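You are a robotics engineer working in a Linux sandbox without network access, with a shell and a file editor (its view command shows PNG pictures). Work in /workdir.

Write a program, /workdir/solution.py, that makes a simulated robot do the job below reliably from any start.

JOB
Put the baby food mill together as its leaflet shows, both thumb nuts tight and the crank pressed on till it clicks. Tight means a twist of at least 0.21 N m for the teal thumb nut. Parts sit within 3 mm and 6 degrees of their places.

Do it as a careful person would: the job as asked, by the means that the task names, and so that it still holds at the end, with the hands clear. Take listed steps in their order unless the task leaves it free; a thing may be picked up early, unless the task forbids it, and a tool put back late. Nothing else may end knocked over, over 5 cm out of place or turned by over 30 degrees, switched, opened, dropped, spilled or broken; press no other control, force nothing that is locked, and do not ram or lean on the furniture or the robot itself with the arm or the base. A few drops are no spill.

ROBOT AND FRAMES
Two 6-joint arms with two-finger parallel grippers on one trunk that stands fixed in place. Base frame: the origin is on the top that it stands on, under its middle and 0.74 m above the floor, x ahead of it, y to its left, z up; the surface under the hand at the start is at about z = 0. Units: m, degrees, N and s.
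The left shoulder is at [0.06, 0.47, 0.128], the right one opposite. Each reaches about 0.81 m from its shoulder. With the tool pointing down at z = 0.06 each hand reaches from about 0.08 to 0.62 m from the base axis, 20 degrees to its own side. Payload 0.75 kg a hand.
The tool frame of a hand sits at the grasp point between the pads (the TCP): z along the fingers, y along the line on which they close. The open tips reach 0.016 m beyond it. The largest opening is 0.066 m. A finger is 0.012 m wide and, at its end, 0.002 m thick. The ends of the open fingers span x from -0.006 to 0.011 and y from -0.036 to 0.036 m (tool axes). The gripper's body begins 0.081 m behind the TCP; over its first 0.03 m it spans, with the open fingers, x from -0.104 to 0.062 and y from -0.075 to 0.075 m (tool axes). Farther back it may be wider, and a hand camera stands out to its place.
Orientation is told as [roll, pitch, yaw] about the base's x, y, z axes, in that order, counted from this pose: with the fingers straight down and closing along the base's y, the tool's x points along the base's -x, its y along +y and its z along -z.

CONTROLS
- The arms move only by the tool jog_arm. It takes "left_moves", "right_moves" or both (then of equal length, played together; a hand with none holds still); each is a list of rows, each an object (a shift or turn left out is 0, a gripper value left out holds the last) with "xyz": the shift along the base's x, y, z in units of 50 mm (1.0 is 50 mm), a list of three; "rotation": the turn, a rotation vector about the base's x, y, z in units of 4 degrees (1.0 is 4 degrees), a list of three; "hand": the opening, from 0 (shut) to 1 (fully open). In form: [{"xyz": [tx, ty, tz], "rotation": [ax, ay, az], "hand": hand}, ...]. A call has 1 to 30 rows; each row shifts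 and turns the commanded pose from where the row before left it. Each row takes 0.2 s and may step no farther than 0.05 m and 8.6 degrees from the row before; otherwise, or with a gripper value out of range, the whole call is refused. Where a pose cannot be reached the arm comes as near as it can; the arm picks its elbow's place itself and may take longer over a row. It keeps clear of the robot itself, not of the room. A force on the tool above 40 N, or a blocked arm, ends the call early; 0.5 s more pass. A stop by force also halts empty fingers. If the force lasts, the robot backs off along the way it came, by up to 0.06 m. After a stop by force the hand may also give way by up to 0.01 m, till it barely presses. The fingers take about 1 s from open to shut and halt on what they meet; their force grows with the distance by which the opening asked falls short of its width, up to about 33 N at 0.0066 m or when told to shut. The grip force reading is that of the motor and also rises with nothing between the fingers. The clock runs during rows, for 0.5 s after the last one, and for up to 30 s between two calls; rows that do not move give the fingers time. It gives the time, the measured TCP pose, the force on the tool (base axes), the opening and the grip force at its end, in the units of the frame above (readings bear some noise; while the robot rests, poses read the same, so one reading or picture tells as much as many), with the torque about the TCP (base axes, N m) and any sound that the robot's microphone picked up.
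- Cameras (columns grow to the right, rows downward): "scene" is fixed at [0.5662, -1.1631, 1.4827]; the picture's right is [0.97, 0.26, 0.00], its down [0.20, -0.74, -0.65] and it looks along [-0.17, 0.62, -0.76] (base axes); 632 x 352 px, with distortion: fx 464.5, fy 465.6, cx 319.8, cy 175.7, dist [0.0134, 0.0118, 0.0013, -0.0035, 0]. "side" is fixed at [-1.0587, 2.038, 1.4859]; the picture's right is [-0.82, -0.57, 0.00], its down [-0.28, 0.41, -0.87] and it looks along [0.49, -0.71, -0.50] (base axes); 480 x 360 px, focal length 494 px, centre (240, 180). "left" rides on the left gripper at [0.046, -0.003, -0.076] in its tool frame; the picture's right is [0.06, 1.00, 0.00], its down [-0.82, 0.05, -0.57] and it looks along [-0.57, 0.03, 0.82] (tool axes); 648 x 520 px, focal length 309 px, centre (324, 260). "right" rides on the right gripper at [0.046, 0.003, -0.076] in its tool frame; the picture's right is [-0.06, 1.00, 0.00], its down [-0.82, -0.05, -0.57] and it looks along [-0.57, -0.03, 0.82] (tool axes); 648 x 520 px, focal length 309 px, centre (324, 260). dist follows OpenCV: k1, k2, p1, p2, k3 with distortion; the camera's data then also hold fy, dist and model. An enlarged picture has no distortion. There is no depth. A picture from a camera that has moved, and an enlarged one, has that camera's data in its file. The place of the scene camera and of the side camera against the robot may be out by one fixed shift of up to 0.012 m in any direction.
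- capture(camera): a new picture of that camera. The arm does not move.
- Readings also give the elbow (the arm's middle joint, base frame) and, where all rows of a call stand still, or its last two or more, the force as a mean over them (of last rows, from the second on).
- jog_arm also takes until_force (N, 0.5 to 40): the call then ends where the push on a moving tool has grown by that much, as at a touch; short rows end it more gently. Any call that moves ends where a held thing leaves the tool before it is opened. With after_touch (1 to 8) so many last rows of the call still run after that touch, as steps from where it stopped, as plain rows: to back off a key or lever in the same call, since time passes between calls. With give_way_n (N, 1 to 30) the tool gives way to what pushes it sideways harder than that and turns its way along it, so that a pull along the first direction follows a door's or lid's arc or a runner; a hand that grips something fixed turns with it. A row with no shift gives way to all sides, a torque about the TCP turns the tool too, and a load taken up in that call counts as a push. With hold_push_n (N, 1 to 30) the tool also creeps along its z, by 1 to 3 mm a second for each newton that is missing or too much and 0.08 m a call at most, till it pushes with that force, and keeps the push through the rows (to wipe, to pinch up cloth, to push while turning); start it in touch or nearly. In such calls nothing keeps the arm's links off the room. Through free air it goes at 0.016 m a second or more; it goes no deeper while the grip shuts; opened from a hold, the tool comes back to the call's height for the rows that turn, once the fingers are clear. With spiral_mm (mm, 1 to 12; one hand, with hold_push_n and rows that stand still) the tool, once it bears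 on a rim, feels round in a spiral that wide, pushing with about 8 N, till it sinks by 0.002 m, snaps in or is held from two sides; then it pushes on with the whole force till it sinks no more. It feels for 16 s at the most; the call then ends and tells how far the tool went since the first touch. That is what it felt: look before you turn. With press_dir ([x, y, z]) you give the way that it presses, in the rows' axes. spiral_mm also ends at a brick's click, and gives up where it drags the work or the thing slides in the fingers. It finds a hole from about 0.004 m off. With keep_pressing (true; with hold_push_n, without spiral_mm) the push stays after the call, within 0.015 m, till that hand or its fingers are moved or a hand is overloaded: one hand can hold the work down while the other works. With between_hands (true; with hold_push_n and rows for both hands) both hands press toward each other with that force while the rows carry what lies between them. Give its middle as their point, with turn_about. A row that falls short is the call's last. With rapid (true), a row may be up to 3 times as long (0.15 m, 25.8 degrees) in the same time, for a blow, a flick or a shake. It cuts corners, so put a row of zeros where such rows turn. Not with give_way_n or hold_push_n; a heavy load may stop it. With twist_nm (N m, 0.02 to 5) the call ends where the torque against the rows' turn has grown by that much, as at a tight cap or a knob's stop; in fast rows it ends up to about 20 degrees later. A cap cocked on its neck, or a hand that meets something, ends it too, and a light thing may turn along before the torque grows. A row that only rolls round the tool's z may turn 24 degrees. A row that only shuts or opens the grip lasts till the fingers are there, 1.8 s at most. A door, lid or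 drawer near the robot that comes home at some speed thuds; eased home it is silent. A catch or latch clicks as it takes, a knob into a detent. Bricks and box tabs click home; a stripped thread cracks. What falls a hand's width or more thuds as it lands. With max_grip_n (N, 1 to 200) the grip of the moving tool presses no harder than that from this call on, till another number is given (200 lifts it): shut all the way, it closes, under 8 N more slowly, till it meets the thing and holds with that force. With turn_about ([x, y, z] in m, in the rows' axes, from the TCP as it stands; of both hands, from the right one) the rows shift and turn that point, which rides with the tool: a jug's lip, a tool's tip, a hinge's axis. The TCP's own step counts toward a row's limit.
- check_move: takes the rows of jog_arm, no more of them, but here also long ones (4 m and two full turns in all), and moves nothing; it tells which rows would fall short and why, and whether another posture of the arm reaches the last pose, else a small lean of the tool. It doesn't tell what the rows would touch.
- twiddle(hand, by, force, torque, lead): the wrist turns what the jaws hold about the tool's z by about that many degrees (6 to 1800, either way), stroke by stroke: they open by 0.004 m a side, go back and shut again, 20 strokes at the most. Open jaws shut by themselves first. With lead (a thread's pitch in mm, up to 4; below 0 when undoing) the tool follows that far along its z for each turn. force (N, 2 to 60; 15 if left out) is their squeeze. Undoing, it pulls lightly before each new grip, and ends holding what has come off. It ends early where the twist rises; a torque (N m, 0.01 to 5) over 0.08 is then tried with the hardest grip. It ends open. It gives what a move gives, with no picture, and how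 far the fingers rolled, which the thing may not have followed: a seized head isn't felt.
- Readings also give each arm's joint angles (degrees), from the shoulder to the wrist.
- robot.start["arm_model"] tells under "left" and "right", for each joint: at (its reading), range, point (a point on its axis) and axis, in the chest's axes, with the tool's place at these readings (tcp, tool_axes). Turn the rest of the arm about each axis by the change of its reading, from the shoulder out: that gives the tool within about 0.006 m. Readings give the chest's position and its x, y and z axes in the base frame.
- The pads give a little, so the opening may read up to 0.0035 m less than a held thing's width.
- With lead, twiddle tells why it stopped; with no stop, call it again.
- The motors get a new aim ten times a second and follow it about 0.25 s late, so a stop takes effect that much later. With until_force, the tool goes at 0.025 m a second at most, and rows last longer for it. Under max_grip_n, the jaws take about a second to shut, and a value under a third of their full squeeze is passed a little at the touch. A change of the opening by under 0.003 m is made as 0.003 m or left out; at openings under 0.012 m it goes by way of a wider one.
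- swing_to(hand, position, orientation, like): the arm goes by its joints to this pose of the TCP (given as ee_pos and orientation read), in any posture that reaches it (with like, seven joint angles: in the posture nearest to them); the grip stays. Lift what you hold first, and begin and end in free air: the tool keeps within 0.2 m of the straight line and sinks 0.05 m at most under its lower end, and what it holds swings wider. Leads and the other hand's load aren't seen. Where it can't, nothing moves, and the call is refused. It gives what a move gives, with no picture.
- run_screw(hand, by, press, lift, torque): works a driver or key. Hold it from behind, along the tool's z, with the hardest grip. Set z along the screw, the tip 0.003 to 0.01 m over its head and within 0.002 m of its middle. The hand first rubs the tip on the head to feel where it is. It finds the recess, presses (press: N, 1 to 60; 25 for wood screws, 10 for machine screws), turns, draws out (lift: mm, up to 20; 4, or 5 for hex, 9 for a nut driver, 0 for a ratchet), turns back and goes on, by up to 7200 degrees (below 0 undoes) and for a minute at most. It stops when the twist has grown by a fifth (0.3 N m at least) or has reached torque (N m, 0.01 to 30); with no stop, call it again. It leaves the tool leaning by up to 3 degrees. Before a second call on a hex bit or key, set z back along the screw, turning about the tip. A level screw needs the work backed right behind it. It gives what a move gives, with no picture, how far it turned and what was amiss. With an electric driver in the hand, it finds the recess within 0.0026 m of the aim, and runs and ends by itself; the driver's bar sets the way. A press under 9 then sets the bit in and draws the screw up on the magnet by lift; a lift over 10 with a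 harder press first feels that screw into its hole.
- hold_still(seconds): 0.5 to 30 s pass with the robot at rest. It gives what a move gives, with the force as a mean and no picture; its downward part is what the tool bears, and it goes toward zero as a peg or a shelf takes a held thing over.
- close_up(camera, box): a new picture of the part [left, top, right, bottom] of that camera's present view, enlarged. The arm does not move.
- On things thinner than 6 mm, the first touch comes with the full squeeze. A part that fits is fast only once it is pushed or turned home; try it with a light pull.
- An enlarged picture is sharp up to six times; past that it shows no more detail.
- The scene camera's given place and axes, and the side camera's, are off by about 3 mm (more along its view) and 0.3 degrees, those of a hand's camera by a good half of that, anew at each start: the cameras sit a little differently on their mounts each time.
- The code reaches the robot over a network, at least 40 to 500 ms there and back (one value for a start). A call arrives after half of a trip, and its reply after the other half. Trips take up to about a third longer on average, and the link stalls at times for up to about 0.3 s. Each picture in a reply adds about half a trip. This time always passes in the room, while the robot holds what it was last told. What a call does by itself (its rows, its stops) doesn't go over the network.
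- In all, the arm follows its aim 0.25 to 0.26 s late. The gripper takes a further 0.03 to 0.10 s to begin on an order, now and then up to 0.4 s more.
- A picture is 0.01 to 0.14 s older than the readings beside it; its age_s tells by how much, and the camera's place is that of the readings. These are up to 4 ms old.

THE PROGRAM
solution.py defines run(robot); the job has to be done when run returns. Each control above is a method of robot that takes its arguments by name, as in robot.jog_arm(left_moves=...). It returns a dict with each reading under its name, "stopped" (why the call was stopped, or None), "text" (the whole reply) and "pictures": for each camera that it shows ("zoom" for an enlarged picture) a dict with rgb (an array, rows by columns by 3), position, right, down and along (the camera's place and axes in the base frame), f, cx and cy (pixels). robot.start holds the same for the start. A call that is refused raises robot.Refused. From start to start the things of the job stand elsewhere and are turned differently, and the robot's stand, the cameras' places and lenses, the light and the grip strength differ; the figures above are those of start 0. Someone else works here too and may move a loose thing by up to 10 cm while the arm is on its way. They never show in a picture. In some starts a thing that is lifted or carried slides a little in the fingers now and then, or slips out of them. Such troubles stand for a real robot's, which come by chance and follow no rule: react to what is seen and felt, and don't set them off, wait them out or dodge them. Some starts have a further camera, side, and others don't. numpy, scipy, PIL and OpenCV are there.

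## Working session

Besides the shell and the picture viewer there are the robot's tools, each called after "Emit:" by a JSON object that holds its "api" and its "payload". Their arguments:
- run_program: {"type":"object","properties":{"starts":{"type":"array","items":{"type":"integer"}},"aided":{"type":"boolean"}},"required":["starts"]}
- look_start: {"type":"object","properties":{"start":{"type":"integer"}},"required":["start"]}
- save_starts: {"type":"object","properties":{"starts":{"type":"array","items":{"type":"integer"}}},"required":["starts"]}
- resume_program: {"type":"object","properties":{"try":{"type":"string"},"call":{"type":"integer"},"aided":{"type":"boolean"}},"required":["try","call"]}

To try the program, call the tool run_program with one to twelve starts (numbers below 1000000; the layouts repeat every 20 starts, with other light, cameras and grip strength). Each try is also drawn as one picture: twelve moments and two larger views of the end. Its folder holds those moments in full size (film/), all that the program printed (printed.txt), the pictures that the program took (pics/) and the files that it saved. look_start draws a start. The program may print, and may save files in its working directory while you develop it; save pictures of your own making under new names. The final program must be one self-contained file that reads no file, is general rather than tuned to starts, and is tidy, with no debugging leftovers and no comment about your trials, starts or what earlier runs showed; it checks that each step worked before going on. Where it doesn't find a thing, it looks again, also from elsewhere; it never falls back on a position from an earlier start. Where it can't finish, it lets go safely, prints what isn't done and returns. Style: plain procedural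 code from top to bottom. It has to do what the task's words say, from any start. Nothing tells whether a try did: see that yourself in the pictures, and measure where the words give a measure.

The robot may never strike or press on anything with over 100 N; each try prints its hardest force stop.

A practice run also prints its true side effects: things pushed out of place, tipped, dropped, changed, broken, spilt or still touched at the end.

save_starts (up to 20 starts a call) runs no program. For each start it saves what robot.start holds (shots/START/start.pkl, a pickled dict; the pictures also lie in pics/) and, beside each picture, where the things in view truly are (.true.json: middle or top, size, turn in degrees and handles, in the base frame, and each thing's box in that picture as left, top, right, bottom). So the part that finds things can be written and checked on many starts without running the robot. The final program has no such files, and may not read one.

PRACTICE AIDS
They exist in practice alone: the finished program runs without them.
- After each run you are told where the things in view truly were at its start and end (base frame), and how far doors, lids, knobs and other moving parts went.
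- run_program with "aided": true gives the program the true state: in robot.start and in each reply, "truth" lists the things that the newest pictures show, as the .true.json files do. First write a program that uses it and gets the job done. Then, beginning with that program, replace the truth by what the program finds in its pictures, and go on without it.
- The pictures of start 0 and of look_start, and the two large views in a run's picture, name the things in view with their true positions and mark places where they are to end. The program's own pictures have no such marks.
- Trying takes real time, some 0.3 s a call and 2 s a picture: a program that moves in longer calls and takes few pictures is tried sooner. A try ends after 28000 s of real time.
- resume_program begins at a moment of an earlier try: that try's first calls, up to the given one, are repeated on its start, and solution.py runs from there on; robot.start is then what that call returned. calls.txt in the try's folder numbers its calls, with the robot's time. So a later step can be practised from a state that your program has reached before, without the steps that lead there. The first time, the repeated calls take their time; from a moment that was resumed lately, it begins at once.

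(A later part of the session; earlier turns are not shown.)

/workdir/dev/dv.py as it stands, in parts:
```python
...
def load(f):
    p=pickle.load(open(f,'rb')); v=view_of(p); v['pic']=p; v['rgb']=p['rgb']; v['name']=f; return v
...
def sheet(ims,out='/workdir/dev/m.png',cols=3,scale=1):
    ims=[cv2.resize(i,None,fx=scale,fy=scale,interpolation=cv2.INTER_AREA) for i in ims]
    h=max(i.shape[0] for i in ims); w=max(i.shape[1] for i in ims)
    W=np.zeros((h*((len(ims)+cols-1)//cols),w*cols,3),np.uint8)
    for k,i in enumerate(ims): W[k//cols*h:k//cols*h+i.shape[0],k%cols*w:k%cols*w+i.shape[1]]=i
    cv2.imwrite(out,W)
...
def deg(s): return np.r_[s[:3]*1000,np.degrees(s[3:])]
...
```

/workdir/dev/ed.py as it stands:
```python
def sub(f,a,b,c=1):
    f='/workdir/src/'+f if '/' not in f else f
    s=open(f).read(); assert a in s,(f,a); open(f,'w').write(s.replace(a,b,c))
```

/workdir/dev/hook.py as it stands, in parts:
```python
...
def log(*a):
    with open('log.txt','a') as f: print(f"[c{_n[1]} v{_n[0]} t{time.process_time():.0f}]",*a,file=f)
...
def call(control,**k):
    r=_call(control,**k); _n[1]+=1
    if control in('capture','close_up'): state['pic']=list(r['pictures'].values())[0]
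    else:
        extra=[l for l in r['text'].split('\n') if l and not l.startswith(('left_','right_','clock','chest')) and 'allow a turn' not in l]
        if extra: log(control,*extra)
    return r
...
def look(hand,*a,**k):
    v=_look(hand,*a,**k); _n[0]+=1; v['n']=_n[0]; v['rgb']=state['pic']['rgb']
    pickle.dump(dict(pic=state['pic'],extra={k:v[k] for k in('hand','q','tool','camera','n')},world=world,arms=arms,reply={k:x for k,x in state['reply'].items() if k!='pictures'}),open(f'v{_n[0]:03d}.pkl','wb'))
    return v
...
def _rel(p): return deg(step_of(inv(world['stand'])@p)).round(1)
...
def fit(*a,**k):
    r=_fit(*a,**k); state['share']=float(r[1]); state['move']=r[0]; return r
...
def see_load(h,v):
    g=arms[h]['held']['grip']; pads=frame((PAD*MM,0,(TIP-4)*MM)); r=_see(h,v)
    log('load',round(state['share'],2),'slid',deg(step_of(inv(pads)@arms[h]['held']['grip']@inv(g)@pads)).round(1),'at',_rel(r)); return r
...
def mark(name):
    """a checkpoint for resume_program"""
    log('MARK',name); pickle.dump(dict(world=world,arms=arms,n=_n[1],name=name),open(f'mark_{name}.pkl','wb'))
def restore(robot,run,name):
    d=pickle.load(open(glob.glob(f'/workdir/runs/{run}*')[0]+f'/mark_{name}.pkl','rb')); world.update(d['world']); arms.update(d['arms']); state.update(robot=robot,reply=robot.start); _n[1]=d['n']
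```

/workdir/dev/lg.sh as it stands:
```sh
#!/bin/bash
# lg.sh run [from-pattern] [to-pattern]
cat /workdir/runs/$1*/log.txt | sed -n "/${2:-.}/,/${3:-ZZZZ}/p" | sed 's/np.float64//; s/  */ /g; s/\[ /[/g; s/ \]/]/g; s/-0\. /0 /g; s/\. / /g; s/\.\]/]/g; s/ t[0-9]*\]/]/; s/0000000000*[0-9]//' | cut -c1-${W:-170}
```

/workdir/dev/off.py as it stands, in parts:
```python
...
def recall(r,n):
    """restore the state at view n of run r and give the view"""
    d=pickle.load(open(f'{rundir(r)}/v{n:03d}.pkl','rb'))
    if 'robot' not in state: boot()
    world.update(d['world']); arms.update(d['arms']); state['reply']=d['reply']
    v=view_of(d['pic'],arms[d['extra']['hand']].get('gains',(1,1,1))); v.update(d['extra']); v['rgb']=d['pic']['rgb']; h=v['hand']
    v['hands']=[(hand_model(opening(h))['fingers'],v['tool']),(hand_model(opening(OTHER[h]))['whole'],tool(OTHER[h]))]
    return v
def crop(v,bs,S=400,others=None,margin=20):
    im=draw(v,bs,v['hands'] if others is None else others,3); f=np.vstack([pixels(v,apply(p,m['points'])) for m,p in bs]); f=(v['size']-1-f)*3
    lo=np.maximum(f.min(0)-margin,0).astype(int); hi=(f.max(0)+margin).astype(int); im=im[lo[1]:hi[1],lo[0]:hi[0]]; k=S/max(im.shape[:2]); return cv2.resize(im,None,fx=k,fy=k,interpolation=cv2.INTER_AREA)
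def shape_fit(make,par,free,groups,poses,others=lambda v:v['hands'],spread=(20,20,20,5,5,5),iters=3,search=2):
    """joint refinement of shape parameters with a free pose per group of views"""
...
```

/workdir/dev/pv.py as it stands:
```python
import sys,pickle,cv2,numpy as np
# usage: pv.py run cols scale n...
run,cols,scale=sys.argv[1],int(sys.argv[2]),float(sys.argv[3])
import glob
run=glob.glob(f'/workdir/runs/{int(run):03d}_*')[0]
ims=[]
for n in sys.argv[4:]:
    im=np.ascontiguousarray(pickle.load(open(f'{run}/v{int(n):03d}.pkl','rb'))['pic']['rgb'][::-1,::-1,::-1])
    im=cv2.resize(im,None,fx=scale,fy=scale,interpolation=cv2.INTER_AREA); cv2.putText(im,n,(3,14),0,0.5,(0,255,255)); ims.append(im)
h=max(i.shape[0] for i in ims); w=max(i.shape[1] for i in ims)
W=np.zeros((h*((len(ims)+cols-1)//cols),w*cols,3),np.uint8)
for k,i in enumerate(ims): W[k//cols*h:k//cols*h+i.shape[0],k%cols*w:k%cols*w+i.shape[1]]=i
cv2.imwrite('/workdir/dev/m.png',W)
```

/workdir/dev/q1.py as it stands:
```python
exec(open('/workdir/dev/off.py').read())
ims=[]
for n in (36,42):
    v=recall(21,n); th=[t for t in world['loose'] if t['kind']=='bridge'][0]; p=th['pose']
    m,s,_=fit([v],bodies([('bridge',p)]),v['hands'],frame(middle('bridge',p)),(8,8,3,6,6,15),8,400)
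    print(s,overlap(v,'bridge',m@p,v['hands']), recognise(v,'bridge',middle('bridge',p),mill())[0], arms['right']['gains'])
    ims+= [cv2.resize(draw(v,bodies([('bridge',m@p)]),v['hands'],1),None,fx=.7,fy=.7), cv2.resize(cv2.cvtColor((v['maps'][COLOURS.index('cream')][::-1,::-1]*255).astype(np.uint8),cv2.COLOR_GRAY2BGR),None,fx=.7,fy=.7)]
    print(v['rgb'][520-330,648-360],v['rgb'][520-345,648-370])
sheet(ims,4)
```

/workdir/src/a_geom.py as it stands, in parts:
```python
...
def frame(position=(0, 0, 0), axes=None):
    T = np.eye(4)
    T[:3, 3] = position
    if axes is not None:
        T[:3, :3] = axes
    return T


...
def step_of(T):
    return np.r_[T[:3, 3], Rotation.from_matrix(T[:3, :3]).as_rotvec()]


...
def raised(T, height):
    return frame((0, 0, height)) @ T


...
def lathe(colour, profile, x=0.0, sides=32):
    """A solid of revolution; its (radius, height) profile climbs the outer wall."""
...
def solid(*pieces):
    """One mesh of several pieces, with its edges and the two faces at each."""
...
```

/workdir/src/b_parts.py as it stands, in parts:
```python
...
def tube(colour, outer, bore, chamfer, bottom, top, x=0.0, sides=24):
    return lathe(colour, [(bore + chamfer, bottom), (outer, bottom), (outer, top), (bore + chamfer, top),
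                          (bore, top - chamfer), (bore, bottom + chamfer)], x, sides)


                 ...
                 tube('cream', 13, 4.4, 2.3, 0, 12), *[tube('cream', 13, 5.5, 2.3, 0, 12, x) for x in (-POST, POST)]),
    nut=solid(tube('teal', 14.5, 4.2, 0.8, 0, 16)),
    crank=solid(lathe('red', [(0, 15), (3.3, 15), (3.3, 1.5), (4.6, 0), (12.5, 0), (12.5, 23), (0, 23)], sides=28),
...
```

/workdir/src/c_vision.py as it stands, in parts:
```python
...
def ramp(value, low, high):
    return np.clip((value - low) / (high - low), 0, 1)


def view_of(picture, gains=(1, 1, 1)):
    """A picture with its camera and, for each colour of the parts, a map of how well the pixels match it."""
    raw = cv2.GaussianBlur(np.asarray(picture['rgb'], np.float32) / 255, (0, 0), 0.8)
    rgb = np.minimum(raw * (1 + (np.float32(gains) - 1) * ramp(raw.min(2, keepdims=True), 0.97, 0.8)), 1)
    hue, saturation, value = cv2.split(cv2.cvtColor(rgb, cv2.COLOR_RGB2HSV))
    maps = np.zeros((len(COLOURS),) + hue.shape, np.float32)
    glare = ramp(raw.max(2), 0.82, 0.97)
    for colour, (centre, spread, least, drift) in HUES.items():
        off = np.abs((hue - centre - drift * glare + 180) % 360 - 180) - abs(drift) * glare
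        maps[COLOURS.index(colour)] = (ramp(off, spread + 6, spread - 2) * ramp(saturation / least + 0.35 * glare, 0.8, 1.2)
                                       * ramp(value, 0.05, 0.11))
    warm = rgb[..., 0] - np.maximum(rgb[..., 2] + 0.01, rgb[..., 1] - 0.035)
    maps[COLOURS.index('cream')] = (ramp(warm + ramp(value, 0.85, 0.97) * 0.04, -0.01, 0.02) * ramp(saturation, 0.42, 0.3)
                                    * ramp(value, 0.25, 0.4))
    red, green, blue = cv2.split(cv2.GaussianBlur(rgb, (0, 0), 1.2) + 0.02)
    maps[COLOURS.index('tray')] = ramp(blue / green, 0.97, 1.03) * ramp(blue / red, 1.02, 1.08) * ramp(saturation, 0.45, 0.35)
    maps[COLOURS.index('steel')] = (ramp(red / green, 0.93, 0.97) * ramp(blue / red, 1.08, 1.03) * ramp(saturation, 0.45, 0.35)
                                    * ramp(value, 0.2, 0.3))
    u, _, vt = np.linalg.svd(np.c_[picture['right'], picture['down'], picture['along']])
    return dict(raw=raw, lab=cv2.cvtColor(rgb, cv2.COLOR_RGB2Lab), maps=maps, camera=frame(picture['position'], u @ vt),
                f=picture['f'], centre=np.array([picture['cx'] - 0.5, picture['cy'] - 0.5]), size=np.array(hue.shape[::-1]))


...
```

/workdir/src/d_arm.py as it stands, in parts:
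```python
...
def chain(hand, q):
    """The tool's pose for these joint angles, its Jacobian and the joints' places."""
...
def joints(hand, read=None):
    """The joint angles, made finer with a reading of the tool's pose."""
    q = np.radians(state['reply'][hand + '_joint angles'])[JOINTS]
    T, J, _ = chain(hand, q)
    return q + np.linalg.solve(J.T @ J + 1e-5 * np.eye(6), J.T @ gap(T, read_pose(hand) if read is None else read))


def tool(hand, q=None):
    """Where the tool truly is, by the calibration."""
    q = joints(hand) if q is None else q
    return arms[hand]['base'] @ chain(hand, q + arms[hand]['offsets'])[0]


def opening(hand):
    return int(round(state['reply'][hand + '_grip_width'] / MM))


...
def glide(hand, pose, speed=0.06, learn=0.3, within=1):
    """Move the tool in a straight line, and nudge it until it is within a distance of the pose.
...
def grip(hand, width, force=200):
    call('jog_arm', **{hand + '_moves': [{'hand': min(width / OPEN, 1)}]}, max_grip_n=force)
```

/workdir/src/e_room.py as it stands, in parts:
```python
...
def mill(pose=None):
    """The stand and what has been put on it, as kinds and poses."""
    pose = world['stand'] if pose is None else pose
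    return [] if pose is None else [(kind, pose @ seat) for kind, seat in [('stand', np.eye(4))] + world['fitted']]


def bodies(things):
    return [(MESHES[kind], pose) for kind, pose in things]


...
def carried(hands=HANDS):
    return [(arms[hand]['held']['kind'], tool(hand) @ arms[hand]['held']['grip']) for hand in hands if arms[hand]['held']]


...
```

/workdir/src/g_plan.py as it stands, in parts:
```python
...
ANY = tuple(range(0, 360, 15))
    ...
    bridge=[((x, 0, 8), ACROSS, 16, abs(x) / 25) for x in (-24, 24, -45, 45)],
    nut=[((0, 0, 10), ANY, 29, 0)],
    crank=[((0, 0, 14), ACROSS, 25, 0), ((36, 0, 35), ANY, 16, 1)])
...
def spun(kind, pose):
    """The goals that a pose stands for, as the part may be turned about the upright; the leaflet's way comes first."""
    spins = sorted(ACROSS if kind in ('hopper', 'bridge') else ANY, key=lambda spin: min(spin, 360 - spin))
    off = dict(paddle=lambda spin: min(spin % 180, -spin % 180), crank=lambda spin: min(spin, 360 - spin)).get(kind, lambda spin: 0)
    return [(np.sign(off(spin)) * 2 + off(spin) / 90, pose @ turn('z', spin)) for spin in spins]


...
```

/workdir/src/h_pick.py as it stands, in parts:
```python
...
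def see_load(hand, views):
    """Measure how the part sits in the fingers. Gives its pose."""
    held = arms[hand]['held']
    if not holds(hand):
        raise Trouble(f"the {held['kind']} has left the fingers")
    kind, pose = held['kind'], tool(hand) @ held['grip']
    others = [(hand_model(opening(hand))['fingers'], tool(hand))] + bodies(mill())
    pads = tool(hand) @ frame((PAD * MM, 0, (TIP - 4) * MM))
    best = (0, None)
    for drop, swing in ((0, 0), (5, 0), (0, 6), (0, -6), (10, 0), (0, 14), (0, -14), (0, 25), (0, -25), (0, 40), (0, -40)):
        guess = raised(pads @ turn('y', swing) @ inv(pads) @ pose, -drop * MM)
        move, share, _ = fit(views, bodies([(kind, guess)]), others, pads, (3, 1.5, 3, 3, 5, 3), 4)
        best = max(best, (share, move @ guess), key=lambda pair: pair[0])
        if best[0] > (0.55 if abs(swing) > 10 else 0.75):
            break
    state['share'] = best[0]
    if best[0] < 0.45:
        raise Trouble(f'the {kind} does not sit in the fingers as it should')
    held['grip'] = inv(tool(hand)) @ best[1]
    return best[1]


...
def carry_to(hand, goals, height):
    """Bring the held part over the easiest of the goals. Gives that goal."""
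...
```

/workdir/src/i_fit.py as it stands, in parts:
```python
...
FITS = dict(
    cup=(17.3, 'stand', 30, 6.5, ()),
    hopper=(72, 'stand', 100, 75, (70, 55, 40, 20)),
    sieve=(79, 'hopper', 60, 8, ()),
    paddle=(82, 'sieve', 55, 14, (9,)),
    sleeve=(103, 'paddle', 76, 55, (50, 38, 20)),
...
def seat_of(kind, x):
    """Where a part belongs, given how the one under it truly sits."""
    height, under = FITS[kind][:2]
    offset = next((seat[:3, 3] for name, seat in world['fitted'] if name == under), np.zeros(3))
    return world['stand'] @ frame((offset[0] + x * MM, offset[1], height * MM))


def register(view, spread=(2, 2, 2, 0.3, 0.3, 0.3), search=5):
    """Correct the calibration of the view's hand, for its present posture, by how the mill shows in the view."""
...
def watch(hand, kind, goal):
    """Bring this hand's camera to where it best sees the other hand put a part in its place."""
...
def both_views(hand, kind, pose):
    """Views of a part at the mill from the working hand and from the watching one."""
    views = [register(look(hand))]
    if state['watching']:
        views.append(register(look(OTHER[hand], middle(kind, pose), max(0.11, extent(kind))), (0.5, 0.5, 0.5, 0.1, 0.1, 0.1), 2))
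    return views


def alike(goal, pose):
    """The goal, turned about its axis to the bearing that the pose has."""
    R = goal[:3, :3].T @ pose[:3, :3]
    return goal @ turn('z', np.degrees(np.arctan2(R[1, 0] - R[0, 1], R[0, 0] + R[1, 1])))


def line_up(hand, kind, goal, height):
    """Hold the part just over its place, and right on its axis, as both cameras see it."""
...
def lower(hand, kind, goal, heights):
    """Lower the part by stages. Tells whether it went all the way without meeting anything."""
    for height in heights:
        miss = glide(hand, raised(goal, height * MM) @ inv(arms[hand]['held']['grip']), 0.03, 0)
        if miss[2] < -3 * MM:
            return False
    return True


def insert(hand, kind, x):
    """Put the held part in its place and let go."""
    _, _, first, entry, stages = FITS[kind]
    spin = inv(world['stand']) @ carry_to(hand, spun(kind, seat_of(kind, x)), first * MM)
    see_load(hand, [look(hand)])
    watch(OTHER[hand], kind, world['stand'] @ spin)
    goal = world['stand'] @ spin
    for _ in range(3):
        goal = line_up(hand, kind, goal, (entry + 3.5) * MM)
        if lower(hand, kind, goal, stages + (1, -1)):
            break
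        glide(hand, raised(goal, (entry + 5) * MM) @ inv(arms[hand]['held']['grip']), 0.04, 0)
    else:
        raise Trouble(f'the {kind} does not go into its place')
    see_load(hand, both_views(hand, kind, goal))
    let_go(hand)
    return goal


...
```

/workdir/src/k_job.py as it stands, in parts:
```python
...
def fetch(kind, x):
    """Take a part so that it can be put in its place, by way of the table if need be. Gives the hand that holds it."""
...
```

View /workdir/dev/m.png

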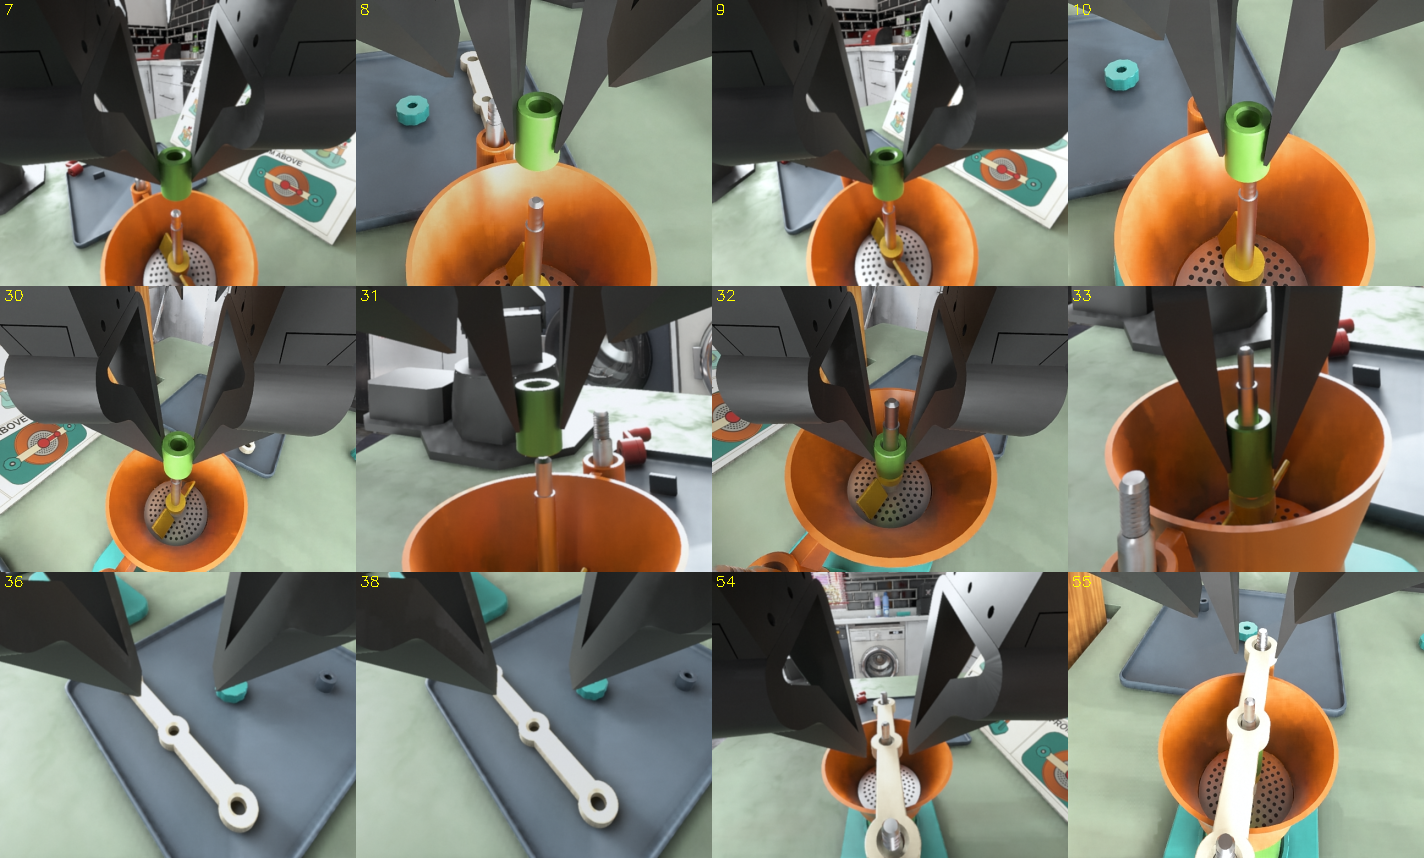

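```bash
cd /workdir/dev; cat > e1.py <<'E'
from ed import sub
sub('c_vision.py',"np.maximum(rgb[..., 2] + 0.01, rgb[..., 1] - 0.035)","np.maximum(rgb[..., 2] + 0.01 - 0.045 * ramp(value, 0.6, 0.85), rgb[..., 1] - 0.035)")
sub('i_fit.py',"if miss[2] < -3 * MM:","if miss[2] < -5.5 * MM:")
sub('i_fit.py',"(entry + 3.5) * MM","(entry + 4.5) * MM")
E
python e1.py; sed -i 's/sheet(ims,4)/sheet(ims,cols=4)/' q1.py; python q1.py; cd ..; cat > solution.py <<'E'
exec(open('/workdir/dev/hook.py').read())
def run(robot):
    try: job(robot)
    except Trouble as e: print(e)
def job(robot):
    restore(robot,'021','nut')
    world['wanted']=['nut','crank']
    x=POST; kind='nut'
    hand=fetch(kind,x)
    _, _, first, entry, stages = FITS[kind]
    spin = inv(world['stand']) @ carry_to(hand, spun(kind, seat_of(kind, x)), first * MM)
    see_load(hand, [look(hand)])
    watch(OTHER[hand], kind, world['stand'] @ spin)
    goal = world['stand'] @ spin
    goal = line_up(hand, kind, goal, (entry + 4.5) * MM)
    mark('hover')
    lower(hand,kind,goal,(12,8,5))
    see_load(hand, both_views(hand, kind, goal))
    mark('on')
    log(np.degrees(joints(hand)))
    for by in (360,720):
        r=call('twiddle',hand=hand,by=by,lead=1.25,torque=0.3)
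        log(_rel(tool(hand)),np.degrees(joints(hand)),opening(hand))
        both_views(hand,kind,goal)
    mark('tw')
E
```

```text
0.9859353023909986 0.9540108783278514 0.9402535411162816 [0.99 1.   0.97]
[230 234 237] [230 235 238]
0.9786476868327402 0.9563117395400352 0.9472738218980666 [0.99 1.   0.97]
[251 254 255] [251 255 254]
```

Emit:
{"api": "resume_program", "payload": {"try": "021_start0", "call": 367}}

```text
start 0: the program ran to its end; ended at 723 s after 33 calls; force stops 0; side effects: mill nut0 is still touched; picture: runs/023_start0/film.png
truly, at the start (base frame, m): food mill stand middle [0.295, 0.07, 0.077], turned -90.0 degrees; green catch cup middle [0.27, 0.27, 0.028], turned -90.0 degrees; orange mill hopper middle [0.385, 0.325, 0.033], turned -90.0 degrees; sieve disc middle [0.342, -0.337, 0.009], turned 27.0 degrees; yellow mill paddle middle [0.407, -0.293, 0.042], turned -91.0 degrees; green spacer sleeve middle [0.343, -0.248, 0.016], turned 99.0 degrees; cream mill bridge middle [0.26, -0.185, 0.01], turned -90.0 degrees; teal thumb nut middle [0.33, -0.185, 0.012], turned -90.0 degrees; teal thumb nut middle [0.08, -0.212, 0.008], turned -130.0 degrees; red mill crank middle [0.228, 0.437, 0.017], turned 125.0 degrees; paddle tray middle [0.335, -0.185, 0.01], turned -90.0 degrees; hopper tray middle [0.335, 0.325, 0.01], turned -90.0 degrees; food mill leaflet middle [0.599, 0.223, 0.133], turned -88.0 degrees
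truly, at the end (base frame, m): food mill stand middle [0.295, 0.07, 0.077], turned -90.0 degrees; green catch cup middle [0.295, 0.07, 0.042], turned -91.0 degrees; orange mill hopper middle [0.295, 0.071, 0.101], turned -90.0 degrees; sieve disc middle [0.295, 0.072, 0.088], turned 91.0 degrees; yellow mill paddle middle [0.295, 0.071, 0.121], turned -91.0 degrees; cream mill bridge middle [0.295, 0.07, 0.135], turned -90.0 degrees; teal thumb nut middle [0.295, -0.001, 0.164], turned -48.0 degrees; teal thumb nut middle [0.08, -0.212, 0.008], turned -130.0 degrees; red mill crank middle [0.228, 0.437, 0.017], turned 125.0 degrees; paddle tray middle [0.335, -0.185, 0.01], turned -90.0 degrees; food mill leaflet middle [0.599, 0.223, 0.133], turned -88.0 degrees; hopper tray middle [0.335, 0.325, 0.01], turned -90.0 degrees
the right arm is at the end of its reach
```

```bash
cd /workdir; W=420 bash dev/lg.sh 023
```

```text
[c370 v1] inspect nut True 0.73 [335 -185 9] up [0.07 0.03 1]
[c370 v1] choose nut ('right', (4.9), 'w', 29, 49, 'tilt', 0, [-1.8, -1.8, 6.5])
[c371 v1] grip r 49 -> 48.7 0.0
[c373 v2] sharpen 0.89 [334.4 -186.7 10.9] [0.06 0.01 1]
[c374 v2] glide r [1.3 0.8 -1.3 -0.1 0.1 -0.1] F [0 -1 0]
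[c375 v3] sharpen 0.87 [334.6 -186.4 10.3] [0.06 0 1]
[c379 v3] glide r [-0.5 0.1 -0.2 0.1 0.1 -0.1] F [-1 -1 2]
[c380 v3] grip r 0 -> 28.8 33.0
[c381 v3] glide r [1 0.1 1.2 0.1 -0.2 -0.3] F [1 1 -1]
[c382 v4] load 0.75 slid [-1.3 -0.8 -1.1 -0.9 0.8 0.2] at [253.5 37.3 30.8 1.5 -1.4 93.8]
[c384 v5] load 0.83 slid [0.3 0.5 0.7 -1 -2 0.2] at [71.3 -0.2 167 1.4 2.3 134.9]
[c386 v6] register l 0.84 [-0.7 0.7 0.1 -0.5 0.1 -0.1]
[c388 v8] load 0.58 slid [0.9 -0.1 -3.5 -2.4 10.9 -0.1] at [75.2 -1.9 170.4 -12.1 -0.3 134.2]
[c392 v8] glide r [1 1.7 0.6 0.2 -0.1 -0.1] F [-1 -1 -2]
[c394 v10] load 0.6 slid [0.4 0.1 -0.9 2.4 -15.1 -0.3] at [72.6 -0.9 159.5 18.8 4.4 134.6]
[c398 v10] glide r [1.4 -0.1 1.6 0.2 0 -0.1] F [1 3 0]
[c400 v12] load 0.66 slid [0.1 0.1 -1.7 3.9 -2.1 0.5] at [71.6 -1.3 158.4 4.2 -3.5 135.5]
[c400 v12] !! glide the right arm is at the end of its reach
```

```bash
cd /workdir/dev; cat > q1.py <<'E'
exec(open('/workdir/dev/off.py').read())
ims=[]
for n in (1,2,3,4,5,7,8,10):
    v=recall(23,n)
    th=[(t['kind'],t['pose']) for t in world['loose'] if t['kind']=='nut' and t['pose'][0,3]>.2] if n<4 else carried()
    ims.append(crop(v,bodies(th),330,margin=60))
sheet(ims,cols=4)
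E
python q1.py
```

```text
(no output)
```

View /workdir/dev/m.png

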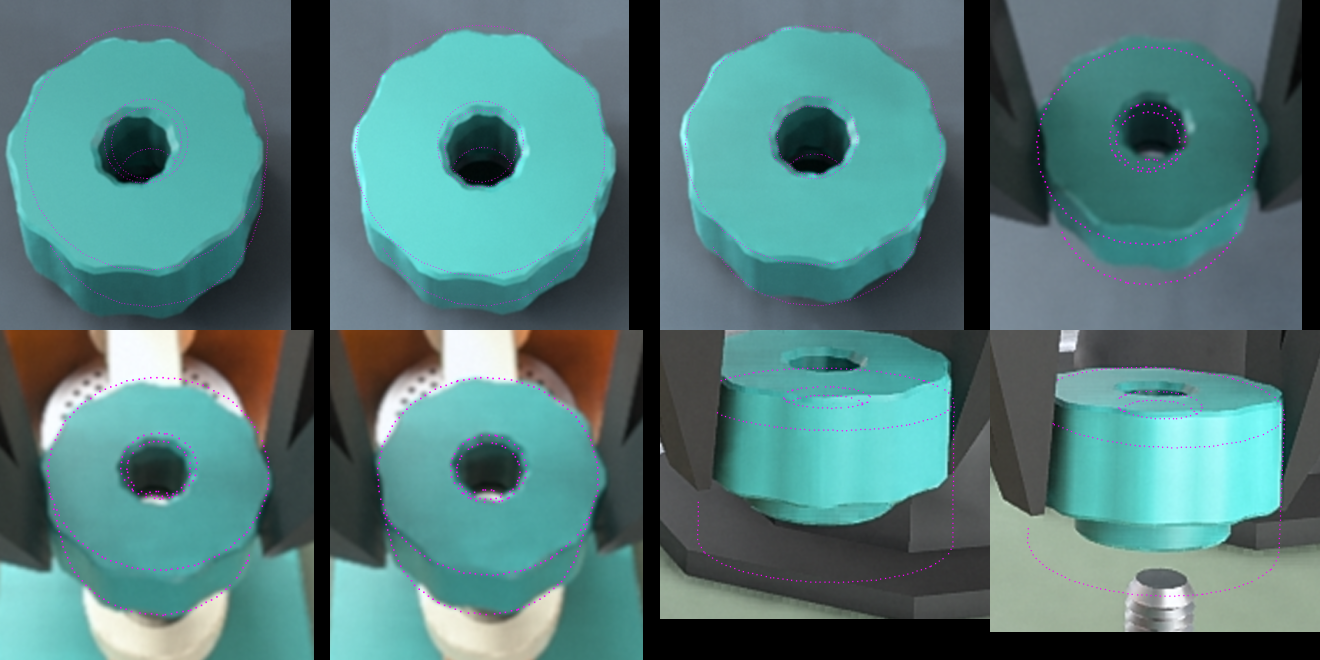

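```bash
cd /workdir/dev; cat > q1.py <<'E'
exec(open('/workdir/dev/off.py').read())
def make(p): return solid(lathe('teal',[(p['b']+p['c'],0),(p['rc'],0),(p['rc'],p['hc']),(p['R'],p['hc']),(p['R'],p['H']),(p['b']+p['c'],p['H']),(p['b'],p['H']-p['c']),(p['b'],p['c'])],sides=24))
par=dict(b=4.2,c=0.8,rc=9,hc=4,R=14.6,H=16)
G=[];P=[]
for ns in ((2,),(3,),(7,8),(9,10),(11,12)):
    g=[]
    for n in ns:
        v=recall(23,n)
        if n>6:
            register(v) if v['hand']=='right' else register(v,(.5,.5,.5,.1,.1,.1),2)
        g.append(v)
    G.append(g)
    if n<4: P.append([t['pose'] for t in world['loose'] if t['kind']=='nut' and t['pose'][0,3]>.2][0])
    else:
        if n==8: g0=arms['right']['held']['grip']
        P.append(raised(g[0]['tool']@g0,0.003))
par=shape_fit(make,par,['b','c','rc','hc','R','H'],G,P,spread=(5,5,5,1.5,1.5,1),iters=4,search=3)
for g,p in zip(G,P): print(deg(step_of(inv(world['stand'])@p)), deg(step_of(inv(g[0]['tool'])@p))[:3])
ims=[crop(v,[(make(par),p)],330,margin=60) for g,p in zip(G,P) for v in g]
sheet(ims,cols=4)
E
python q1.py
```

```text
{'b': 4.16, 'c': 0.11, 'rc': 9.06, 'hc': 3.98, 'R': 14.49, 'H': 15.49} 
 shares [0.99 0.99 0.85 0.82 0.85]
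[254.71  36.42   5.53   0.4    1.28  93.62] [ 2.2   1.64 78.56]
[254.67  36.26   4.92  -0.19   1.18  93.54] [ 0.01 -0.11 43.67]
[ 75.16  -1.92 171.71  -4.11   0.71 135.4 ] [ 1.52  0.49 17.68]
[ 74.3   -1.08 159.5    7.86   1.17 134.93] [ 1.56  0.51 17.52]
[ 73.31  -1.89 156.68 -11.18  -3.03 134.88] [ 1.5   0.59 17.79]
```

View /workdir/dev/m.png

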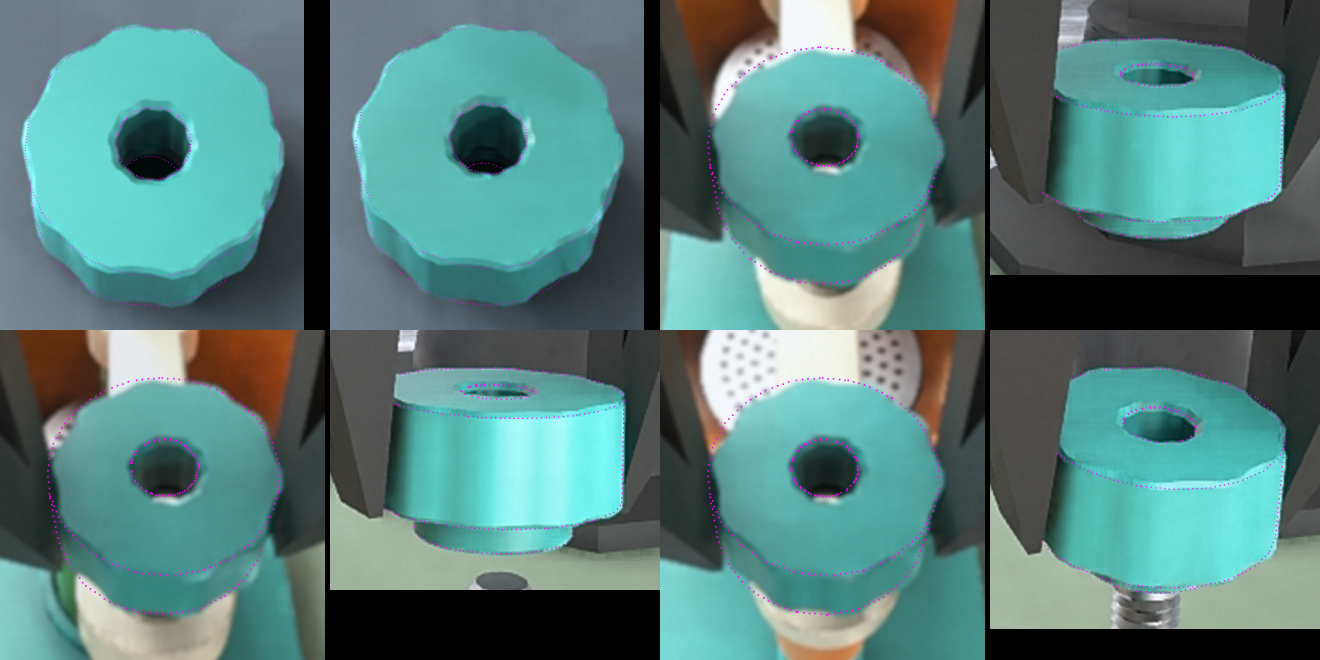

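```bash
cd /workdir/dev; cat > e1.py <<'E'
from ed import sub
sub('b_parts.py',"nut=solid(tube('teal', 14.5, 4.2, 0.8, 0, 16)),","nut=solid(lathe('teal', [(4.2, 0), (9, 0), (9, 4), (14.5, 4), (14.5, 15.6), (4.9, 16), (4.2, 15.3)], sides=24)),")
sub('g_plan.py',"nut=[((0, 0, 10), ANY, 29, 0)]","nut=[((0, 0, 11), ANY, 29, 0)]")
sub('h_pick.py',"pads, (3, 1.5, 3, 3, 5, 3), 4)","pads, (3, 1.5, 3, 1.5, 2, 1.5), 4)")
E
python e1.py
```

```text
(no output)
```

Emit:
{"api": "resume_program", "payload": {"try": "021_start0", "call": 367}}

```text
start 0: the program ran to its end; ended at 794 s after 38 calls; force stops 0; side effects: none; picture: runs/024_start0/film.png
truly, at the start (base frame, m): food mill stand middle [0.295, 0.07, 0.077], turned -90.0 degrees; green catch cup middle [0.27, 0.27, 0.028], turned -90.0 degrees; orange mill hopper middle [0.385, 0.325, 0.033], turned -90.0 degrees; sieve disc middle [0.342, -0.337, 0.009], turned 27.0 degrees; yellow mill paddle middle [0.407, -0.293, 0.042], turned -91.0 degrees; green spacer sleeve middle [0.343, -0.248, 0.016], turned 99.0 degrees; cream mill bridge middle [0.26, -0.185, 0.01], turned -90.0 degrees; teal thumb nut middle [0.33, -0.185, 0.012], turned -90.0 degrees; teal thumb nut middle [0.08, -0.212, 0.008], turned -130.0 degrees; red mill crank middle [0.228, 0.437, 0.017], turned 125.0 degrees; paddle tray middle [0.335, -0.185, 0.01], turned -90.0 degrees; hopper tray middle [0.335, 0.325, 0.01], turned -90.0 degrees; food mill leaflet middle [0.599, 0.223, 0.133], turned -88.0 degrees
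truly, at the end (base frame, m): food mill stand middle [0.295, 0.069, 0.077], turned -91.0 degrees; green catch cup middle [0.295, 0.069, 0.042], turned -91.0 degrees; orange mill hopper middle [0.295, 0.069, 0.101], turned -91.0 degrees; sieve disc middle [0.295, 0.07, 0.088], turned 91.0 degrees; yellow mill paddle middle [0.295, 0.07, 0.121], turned -91.0 degrees; green spacer sleeve middle [0.295, 0.07, 0.116], turned 143.0 degrees; cream mill bridge middle [0.296, 0.069, 0.135], turned -91.0 degrees; teal thumb nut middle [0.295, -0.003, 0.155], turned -87.0 degrees; teal thumb nut middle [0.08, -0.212, 0.008], turned -130.0 degrees; red mill crank middle [0.228, 0.437, 0.017], turned 125.0 degrees; paddle tray middle [0.335, -0.185, 0.01], turned -90.0 degrees; hopper tray middle [0.335, 0.325, 0.01], turned -90.0 degrees; food mill leaflet middle [0.599, 0.223, 0.133], turned -88.0 degrees
```

```bash
cd /workdir; W=420 bash dev/lg.sh 024
```

```text
[c370 v1] inspect nut True 0.96 [333 -187 13] up [-0.01 0 1]
[c370 v1] choose nut ('right', (4.5), 'w', 29, 49, 'tilt', 0, [-1.8, -1.8, 5.0])
[c371 v1] grip r 49 -> 48.7 0.1
[c373 v2] sharpen 1.0 [333.6 -187.3 13] [0.01 0.01 1]
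[c374 v2] glide r [1.4 1.2 -1.7 0 0 -0.2] F [-1 0 0]
[c375 v3] sharpen 0.99 [333.4 -187.1 12.7] [-0.01 0.01 1]
[c379 v3] glide r [-0.6 0.1 -1.1 -0.1 0.2 0] F [-1 -1 1]
[c380 v3] grip r 0 -> 28.8 32.8
[c381 v3] glide r [1 0.7 1.2 0 -0.4 -0.1] F [-1 -1 -1]
[c382 v4] load 0.95 slid [-0.2 -0.5 0.6 0 -0.8 0.6] at [255.2 35.8 32.8 0.5 1.2 93.9]
[c384 v5] load 0.93 slid [0.1 1.1 -0.3 -0.1 1.3 -0.1] at [72.5 0.1 170.8 1.1 1.4 -180]
[c386 v6] register l 0.87 [-1.3 0.9 0.2 0.1 -0.4 0.4]
[c387 v7] register r 0.93 [0.5 0.9 0 -0.3 -0.4 0]
[c388 v8] load 0.9 slid [0.7 -0.2 -1.4 0.5 -1.3 -0.2] at [73.1 -0.9 172.1 -1.5 0.7 -179.8]
[c392 v8] glide r [-0.6 0.3 -4.5 -0.2 0.1 0.4] F [2 3 2]
[c394 v10] load 0.92 slid [0 -0.3 1.6 -0.1 0.2 0.3] at [72.4 0.8 161.5 0.2 -0.2 179.5]
[c394 v10] MARK hover
[c395 v10] glide r [-0.1 -0.1 -0.7 -0.1 0.1 0] F [-2 -4 -2]
[c396 v10] glide r [0 0.4 -4.5 -0.3 0.1 0] F [-1 -3 -1]
[c397 v10] glide r [0.1 0.8 -6 -0.3 0.1 0] F [0 1 9]
[c399 v12] load 0.97 slid [-0.2 0.1 -0.9 0 0 0.1] at [72.3 -0.6 153.2 0.4 -0.2 179.3]
[c399 v12] MARK on
[c399 v12] [62.9 37.77 44.19 0.83 99.46 -72.22]
[c400 v12] twiddle fingers rolled: 360.0 strokes: 5
[c400 v12] [72.1 -2.6 163.5 -38.1 174.9 0.2] [63.07 37.37 47.13 0.66 97.54 128.52] 45
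[c403 v14] twiddle fingers rolled: 67.0 strokes: 2 stopped: the twist at the wrist rose to the torque asked for
[c403 v14] [74.1 -5.5 152.7 -154.5 91.1 -3.3] [63.12 37.36 49.19 0.94 96.75 34.53] 64
[c405 v16] MARK tw
```

```bash
cd /workdir; python dev/pv.py 24 3 0.6 11 12 13 14 15 16; grep -i -A3 twiddle runs/024*/calls.txt | cut -c1-300; ls runs/024* | head -30
```

```text
400 757.8 s twiddle
401 758.3 s capture
402 759.1 s close_up
403 792.7 s twiddle
404 793.1 s capture
405 793.9 s close_up
calls.txt
drive.txt
film
film.png
log.txt
mark_hover.pkl
mark_on.pkl
mark_tw.pkl
pics
printed.txt
solution.py
v001.pkl
v002.pkl
v003.pkl
v004.pkl
v005.pkl
v006.pkl
v007.pkl
v008.pkl
v009.pkl
v010.pkl
v011.pkl
v012.pkl
v013.pkl
v014.pkl
v015.pkl
v016.pkl
```

View /workdir/dev/m.png

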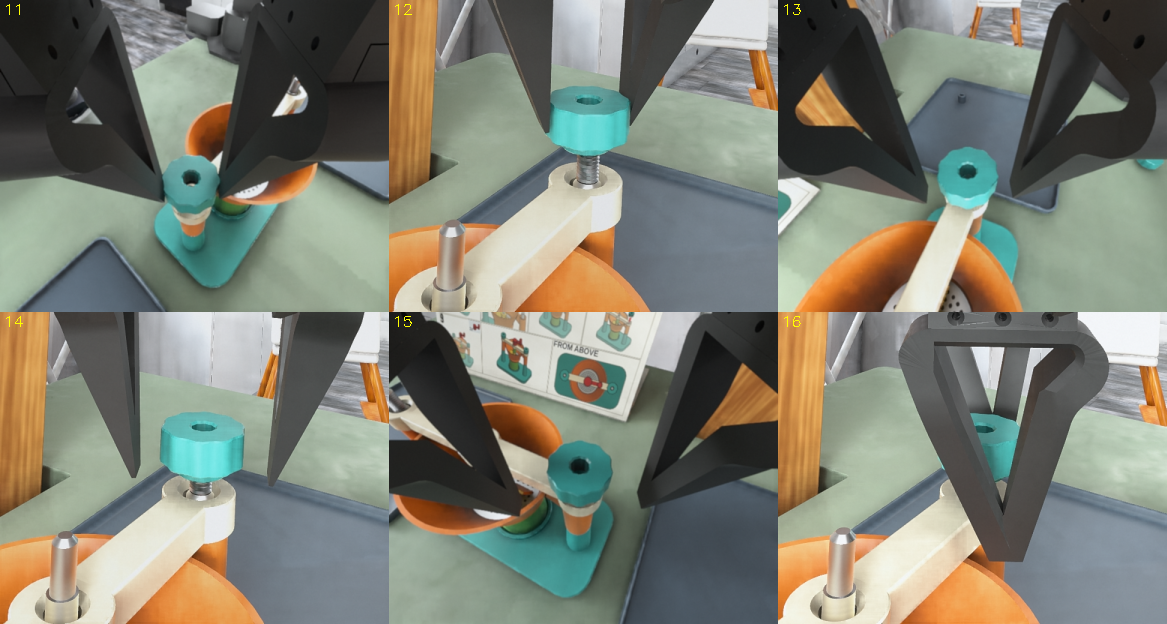

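```bash
cd /workdir; python - <<'E'
import pickle,numpy as np
s=pickle.load(open('shots/0/start.pkl','rb')); print(s['arm_model']['right']['range'])
E
cat > solution.py <<'E'
exec(open('/workdir/dev/hook.py').read())
def run(robot):
    try: job(robot)
    except Trouble as e: print(e)
def roll(hand,by,sink=0,step=20,**k):
    n=int(abs(by)/step)+1
    q=arms[hand]['command']; T,J,_=chain(hand,q)
    rows=[{'rotation':(J[3:,5]*by/n/4).tolist(),'xyz':[0,0,-sink/n/0.05]} for _ in range(n)]
    r=call('jog_arm',**{hand+'_moves':rows},**k)
    q=q+np.linalg.solve(J,np.r_[0,0,-sink,0,0,0]); q[5]+=np.radians(by)
    arms[hand]['command']=q
    log('roll',by,np.degrees(joints(hand)[5]).round(1),'cmd',np.degrees(q[5]).round(1),r['stopped'],r[hand+'_wrist_torque'],r[hand+'_wrist_force'],_rel(tool(hand))[:3],r[hand+'_grip_width'])
    return r
def job(robot):
    restore(robot,'024','on')
    hand='right'; kind='nut'
    nut=tool(hand)@arms[hand]['held']['grip']
    roll(hand,200)
    grip(hand,40); arms[hand]['held']=None
    for k in range(9):
        views=both_views(hand,kind,nut)
        move,share,_=fit(views,bodies([(kind,nut)]),views[0]['hands'][:1]+bodies(mill()),nut,(1,1,4,.5,.5,.5),4)
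        nut=move@nut; log('nut',round(share,2),_rel(nut))
        q=joints(hand); 
        goal=alike(frame(nut[:3,3]+UP*0.021)@DOWN,tool(hand))
        glide(hand,goal,within=1*MM)
        roll(hand,-140-np.degrees(joints(hand)[5]))
        mark(f's{k}')
        grip(hand,0,12)
        r=roll(hand,280,1*MM,twist_nm=0.12)
        grip(hand,40)
        if r['stopped']: break
    both_views(hand,kind,nut)
E
```

```text
[[-175.0, 175.0], [-104.0, 70.0], [0.0, 0.0], [2.0, 178.0], [-175.0, 175.0], [-105.0, 126.0], [-175.0, 175.0]]
```

Emit:
{"api": "resume_program", "payload": {"try": "024_start0", "call": 399}}

```text
start 0: the program crashed; ended at 727 s after 3 calls; force stops 0; side effects: none; picture: runs/025_start0/film.png
truly, at the start (base frame, m): food mill stand middle [0.295, 0.07, 0.077], turned -90.0 degrees; green catch cup middle [0.27, 0.27, 0.028], turned -90.0 degrees; orange mill hopper middle [0.385, 0.325, 0.033], turned -90.0 degrees; sieve disc middle [0.342, -0.337, 0.009], turned 27.0 degrees; yellow mill paddle middle [0.407, -0.293, 0.042], turned -91.0 degrees; green spacer sleeve middle [0.343, -0.248, 0.016], turned 99.0 degrees; cream mill bridge middle [0.26, -0.185, 0.01], turned -90.0 degrees; teal thumb nut middle [0.33, -0.185, 0.012], turned -90.0 degrees; teal thumb nut middle [0.08, -0.212, 0.008], turned -130.0 degrees; red mill crank middle [0.228, 0.437, 0.017], turned 125.0 degrees; paddle tray middle [0.335, -0.185, 0.01], turned -90.0 degrees; hopper tray middle [0.335, 0.325, 0.01], turned -90.0 degrees; food mill leaflet middle [0.599, 0.223, 0.133], turned -88.0 degrees
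truly, at the end (base frame, m): food mill stand middle [0.295, 0.07, 0.077], turned -90.0 degrees; green catch cup middle [0.295, 0.07, 0.042], turned -91.0 degrees; orange mill hopper middle [0.295, 0.071, 0.101], turned -90.0 degrees; sieve disc middle [0.295, 0.072, 0.088], turned 91.0 degrees; yellow mill paddle middle [0.295, 0.071, 0.121], turned -91.0 degrees; green spacer sleeve middle [0.295, 0.072, 0.116], turned 143.0 degrees; cream mill bridge middle [0.295, 0.07, 0.135], turned -90.0 degrees; teal thumb nut middle [0.295, -0.002, 0.156], turned 148.0 degrees; teal thumb nut middle [0.08, -0.212, 0.008], turned -130.0 degrees; red mill crank middle [0.228, 0.437, 0.017], turned 125.0 degrees; paddle tray middle [0.335, -0.185, 0.01], turned -90.0 degrees; hopper tray middle [0.335, 0.325, 0.01], turned -90.0 degrees; food mill leaflet middle [0.599, 0.223, 0.133], turned -88.0 degrees
Traceback (most recent call last):
  File "solution.py", line 3, in run
    try: job(robot)
         ~~~^^^^^^^
  File "solution.py", line 21, in job
    views=both_views(hand,kind,nut)
  File "/workdir/src/i_fit.py", line 71, in both_views
    if state['watching']:
       ~~~~~^^^^^^^^^^^^
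KeyError: 'watching'
```

```bash
cd /workdir; W=220 bash dev/lg.sh 025 | grep -v MARK
```

```text
[c400 v0] roll 200 127.6 cmd 127.9 None [-0.1, 0.06, 0.01] [0.0, 0.7, 1.7] [71 -1.3 172.7] 0.0288
[c401 v0] grip r 40 -> 39.6 0.1
[c402 v1] register r 0.73 [-1.3 0.5 0.6 -0.1 0.2 0]
```

```bash
cd /workdir; sed -i "s/state.update(robot=robot,reply=robot.start); _n/state.update(robot=robot,reply=robot.start,watching=True); _n/" dev/hook.py
```

```text
(no output)
```

Emit:
{"api": "resume_program", "payload": {"try": "024_start0", "call": 399}}

```text
start 0: the program ran to its end; ended at 862 s after 74 calls; force stops 0; side effects: none; picture: runs/026_start0/film.png
truly, at the start (base frame, m): food mill stand middle [0.295, 0.07, 0.077], turned -90.0 degrees; green catch cup middle [0.27, 0.27, 0.028], turned -90.0 degrees; orange mill hopper middle [0.385, 0.325, 0.033], turned -90.0 degrees; sieve disc middle [0.342, -0.337, 0.009], turned 27.0 degrees; yellow mill paddle middle [0.407, -0.293, 0.042], turned -91.0 degrees; green spacer sleeve middle [0.343, -0.248, 0.016], turned 99.0 degrees; cream mill bridge middle [0.26, -0.185, 0.01], turned -90.0 degrees; teal thumb nut middle [0.33, -0.185, 0.012], turned -90.0 degrees; teal thumb nut middle [0.08, -0.212, 0.008], turned -130.0 degrees; red mill crank middle [0.228, 0.437, 0.017], turned 125.0 degrees; paddle tray middle [0.335, -0.185, 0.01], turned -90.0 degrees; hopper tray middle [0.335, 0.325, 0.01], turned -90.0 degrees; food mill leaflet middle [0.599, 0.223, 0.133], turned -88.0 degrees
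truly, at the end (base frame, m): food mill stand middle [0.309, 0.062, 0.077], turned -88.0 degrees; green catch cup middle [0.31, 0.063, 0.042], turned -88.0 degrees; orange mill hopper middle [0.31, 0.063, 0.101], turned -88.0 degrees; sieve disc middle [0.309, 0.064, 0.088], turned 94.0 degrees; yellow mill paddle middle [0.309, 0.064, 0.121], turned -88.0 degrees; green spacer sleeve middle [0.309, 0.064, 0.115], turned 146.0 degrees; cream mill bridge middle [0.31, 0.063, 0.135], turned -87.0 degrees; teal thumb nut middle [0.312, -0.01, 0.149], turned 146.0 degrees; teal thumb nut middle [0.08, -0.212, 0.008], turned -130.0 degrees; red mill crank middle [0.228, 0.437, 0.017], turned 125.0 degrees; paddle tray middle [0.335, -0.185, 0.01], turned -90.0 degrees; hopper tray middle [0.335, 0.325, 0.01], turned -90.0 degrees; food mill leaflet middle [0.599, 0.223, 0.133], turned -88.0 degrees
```

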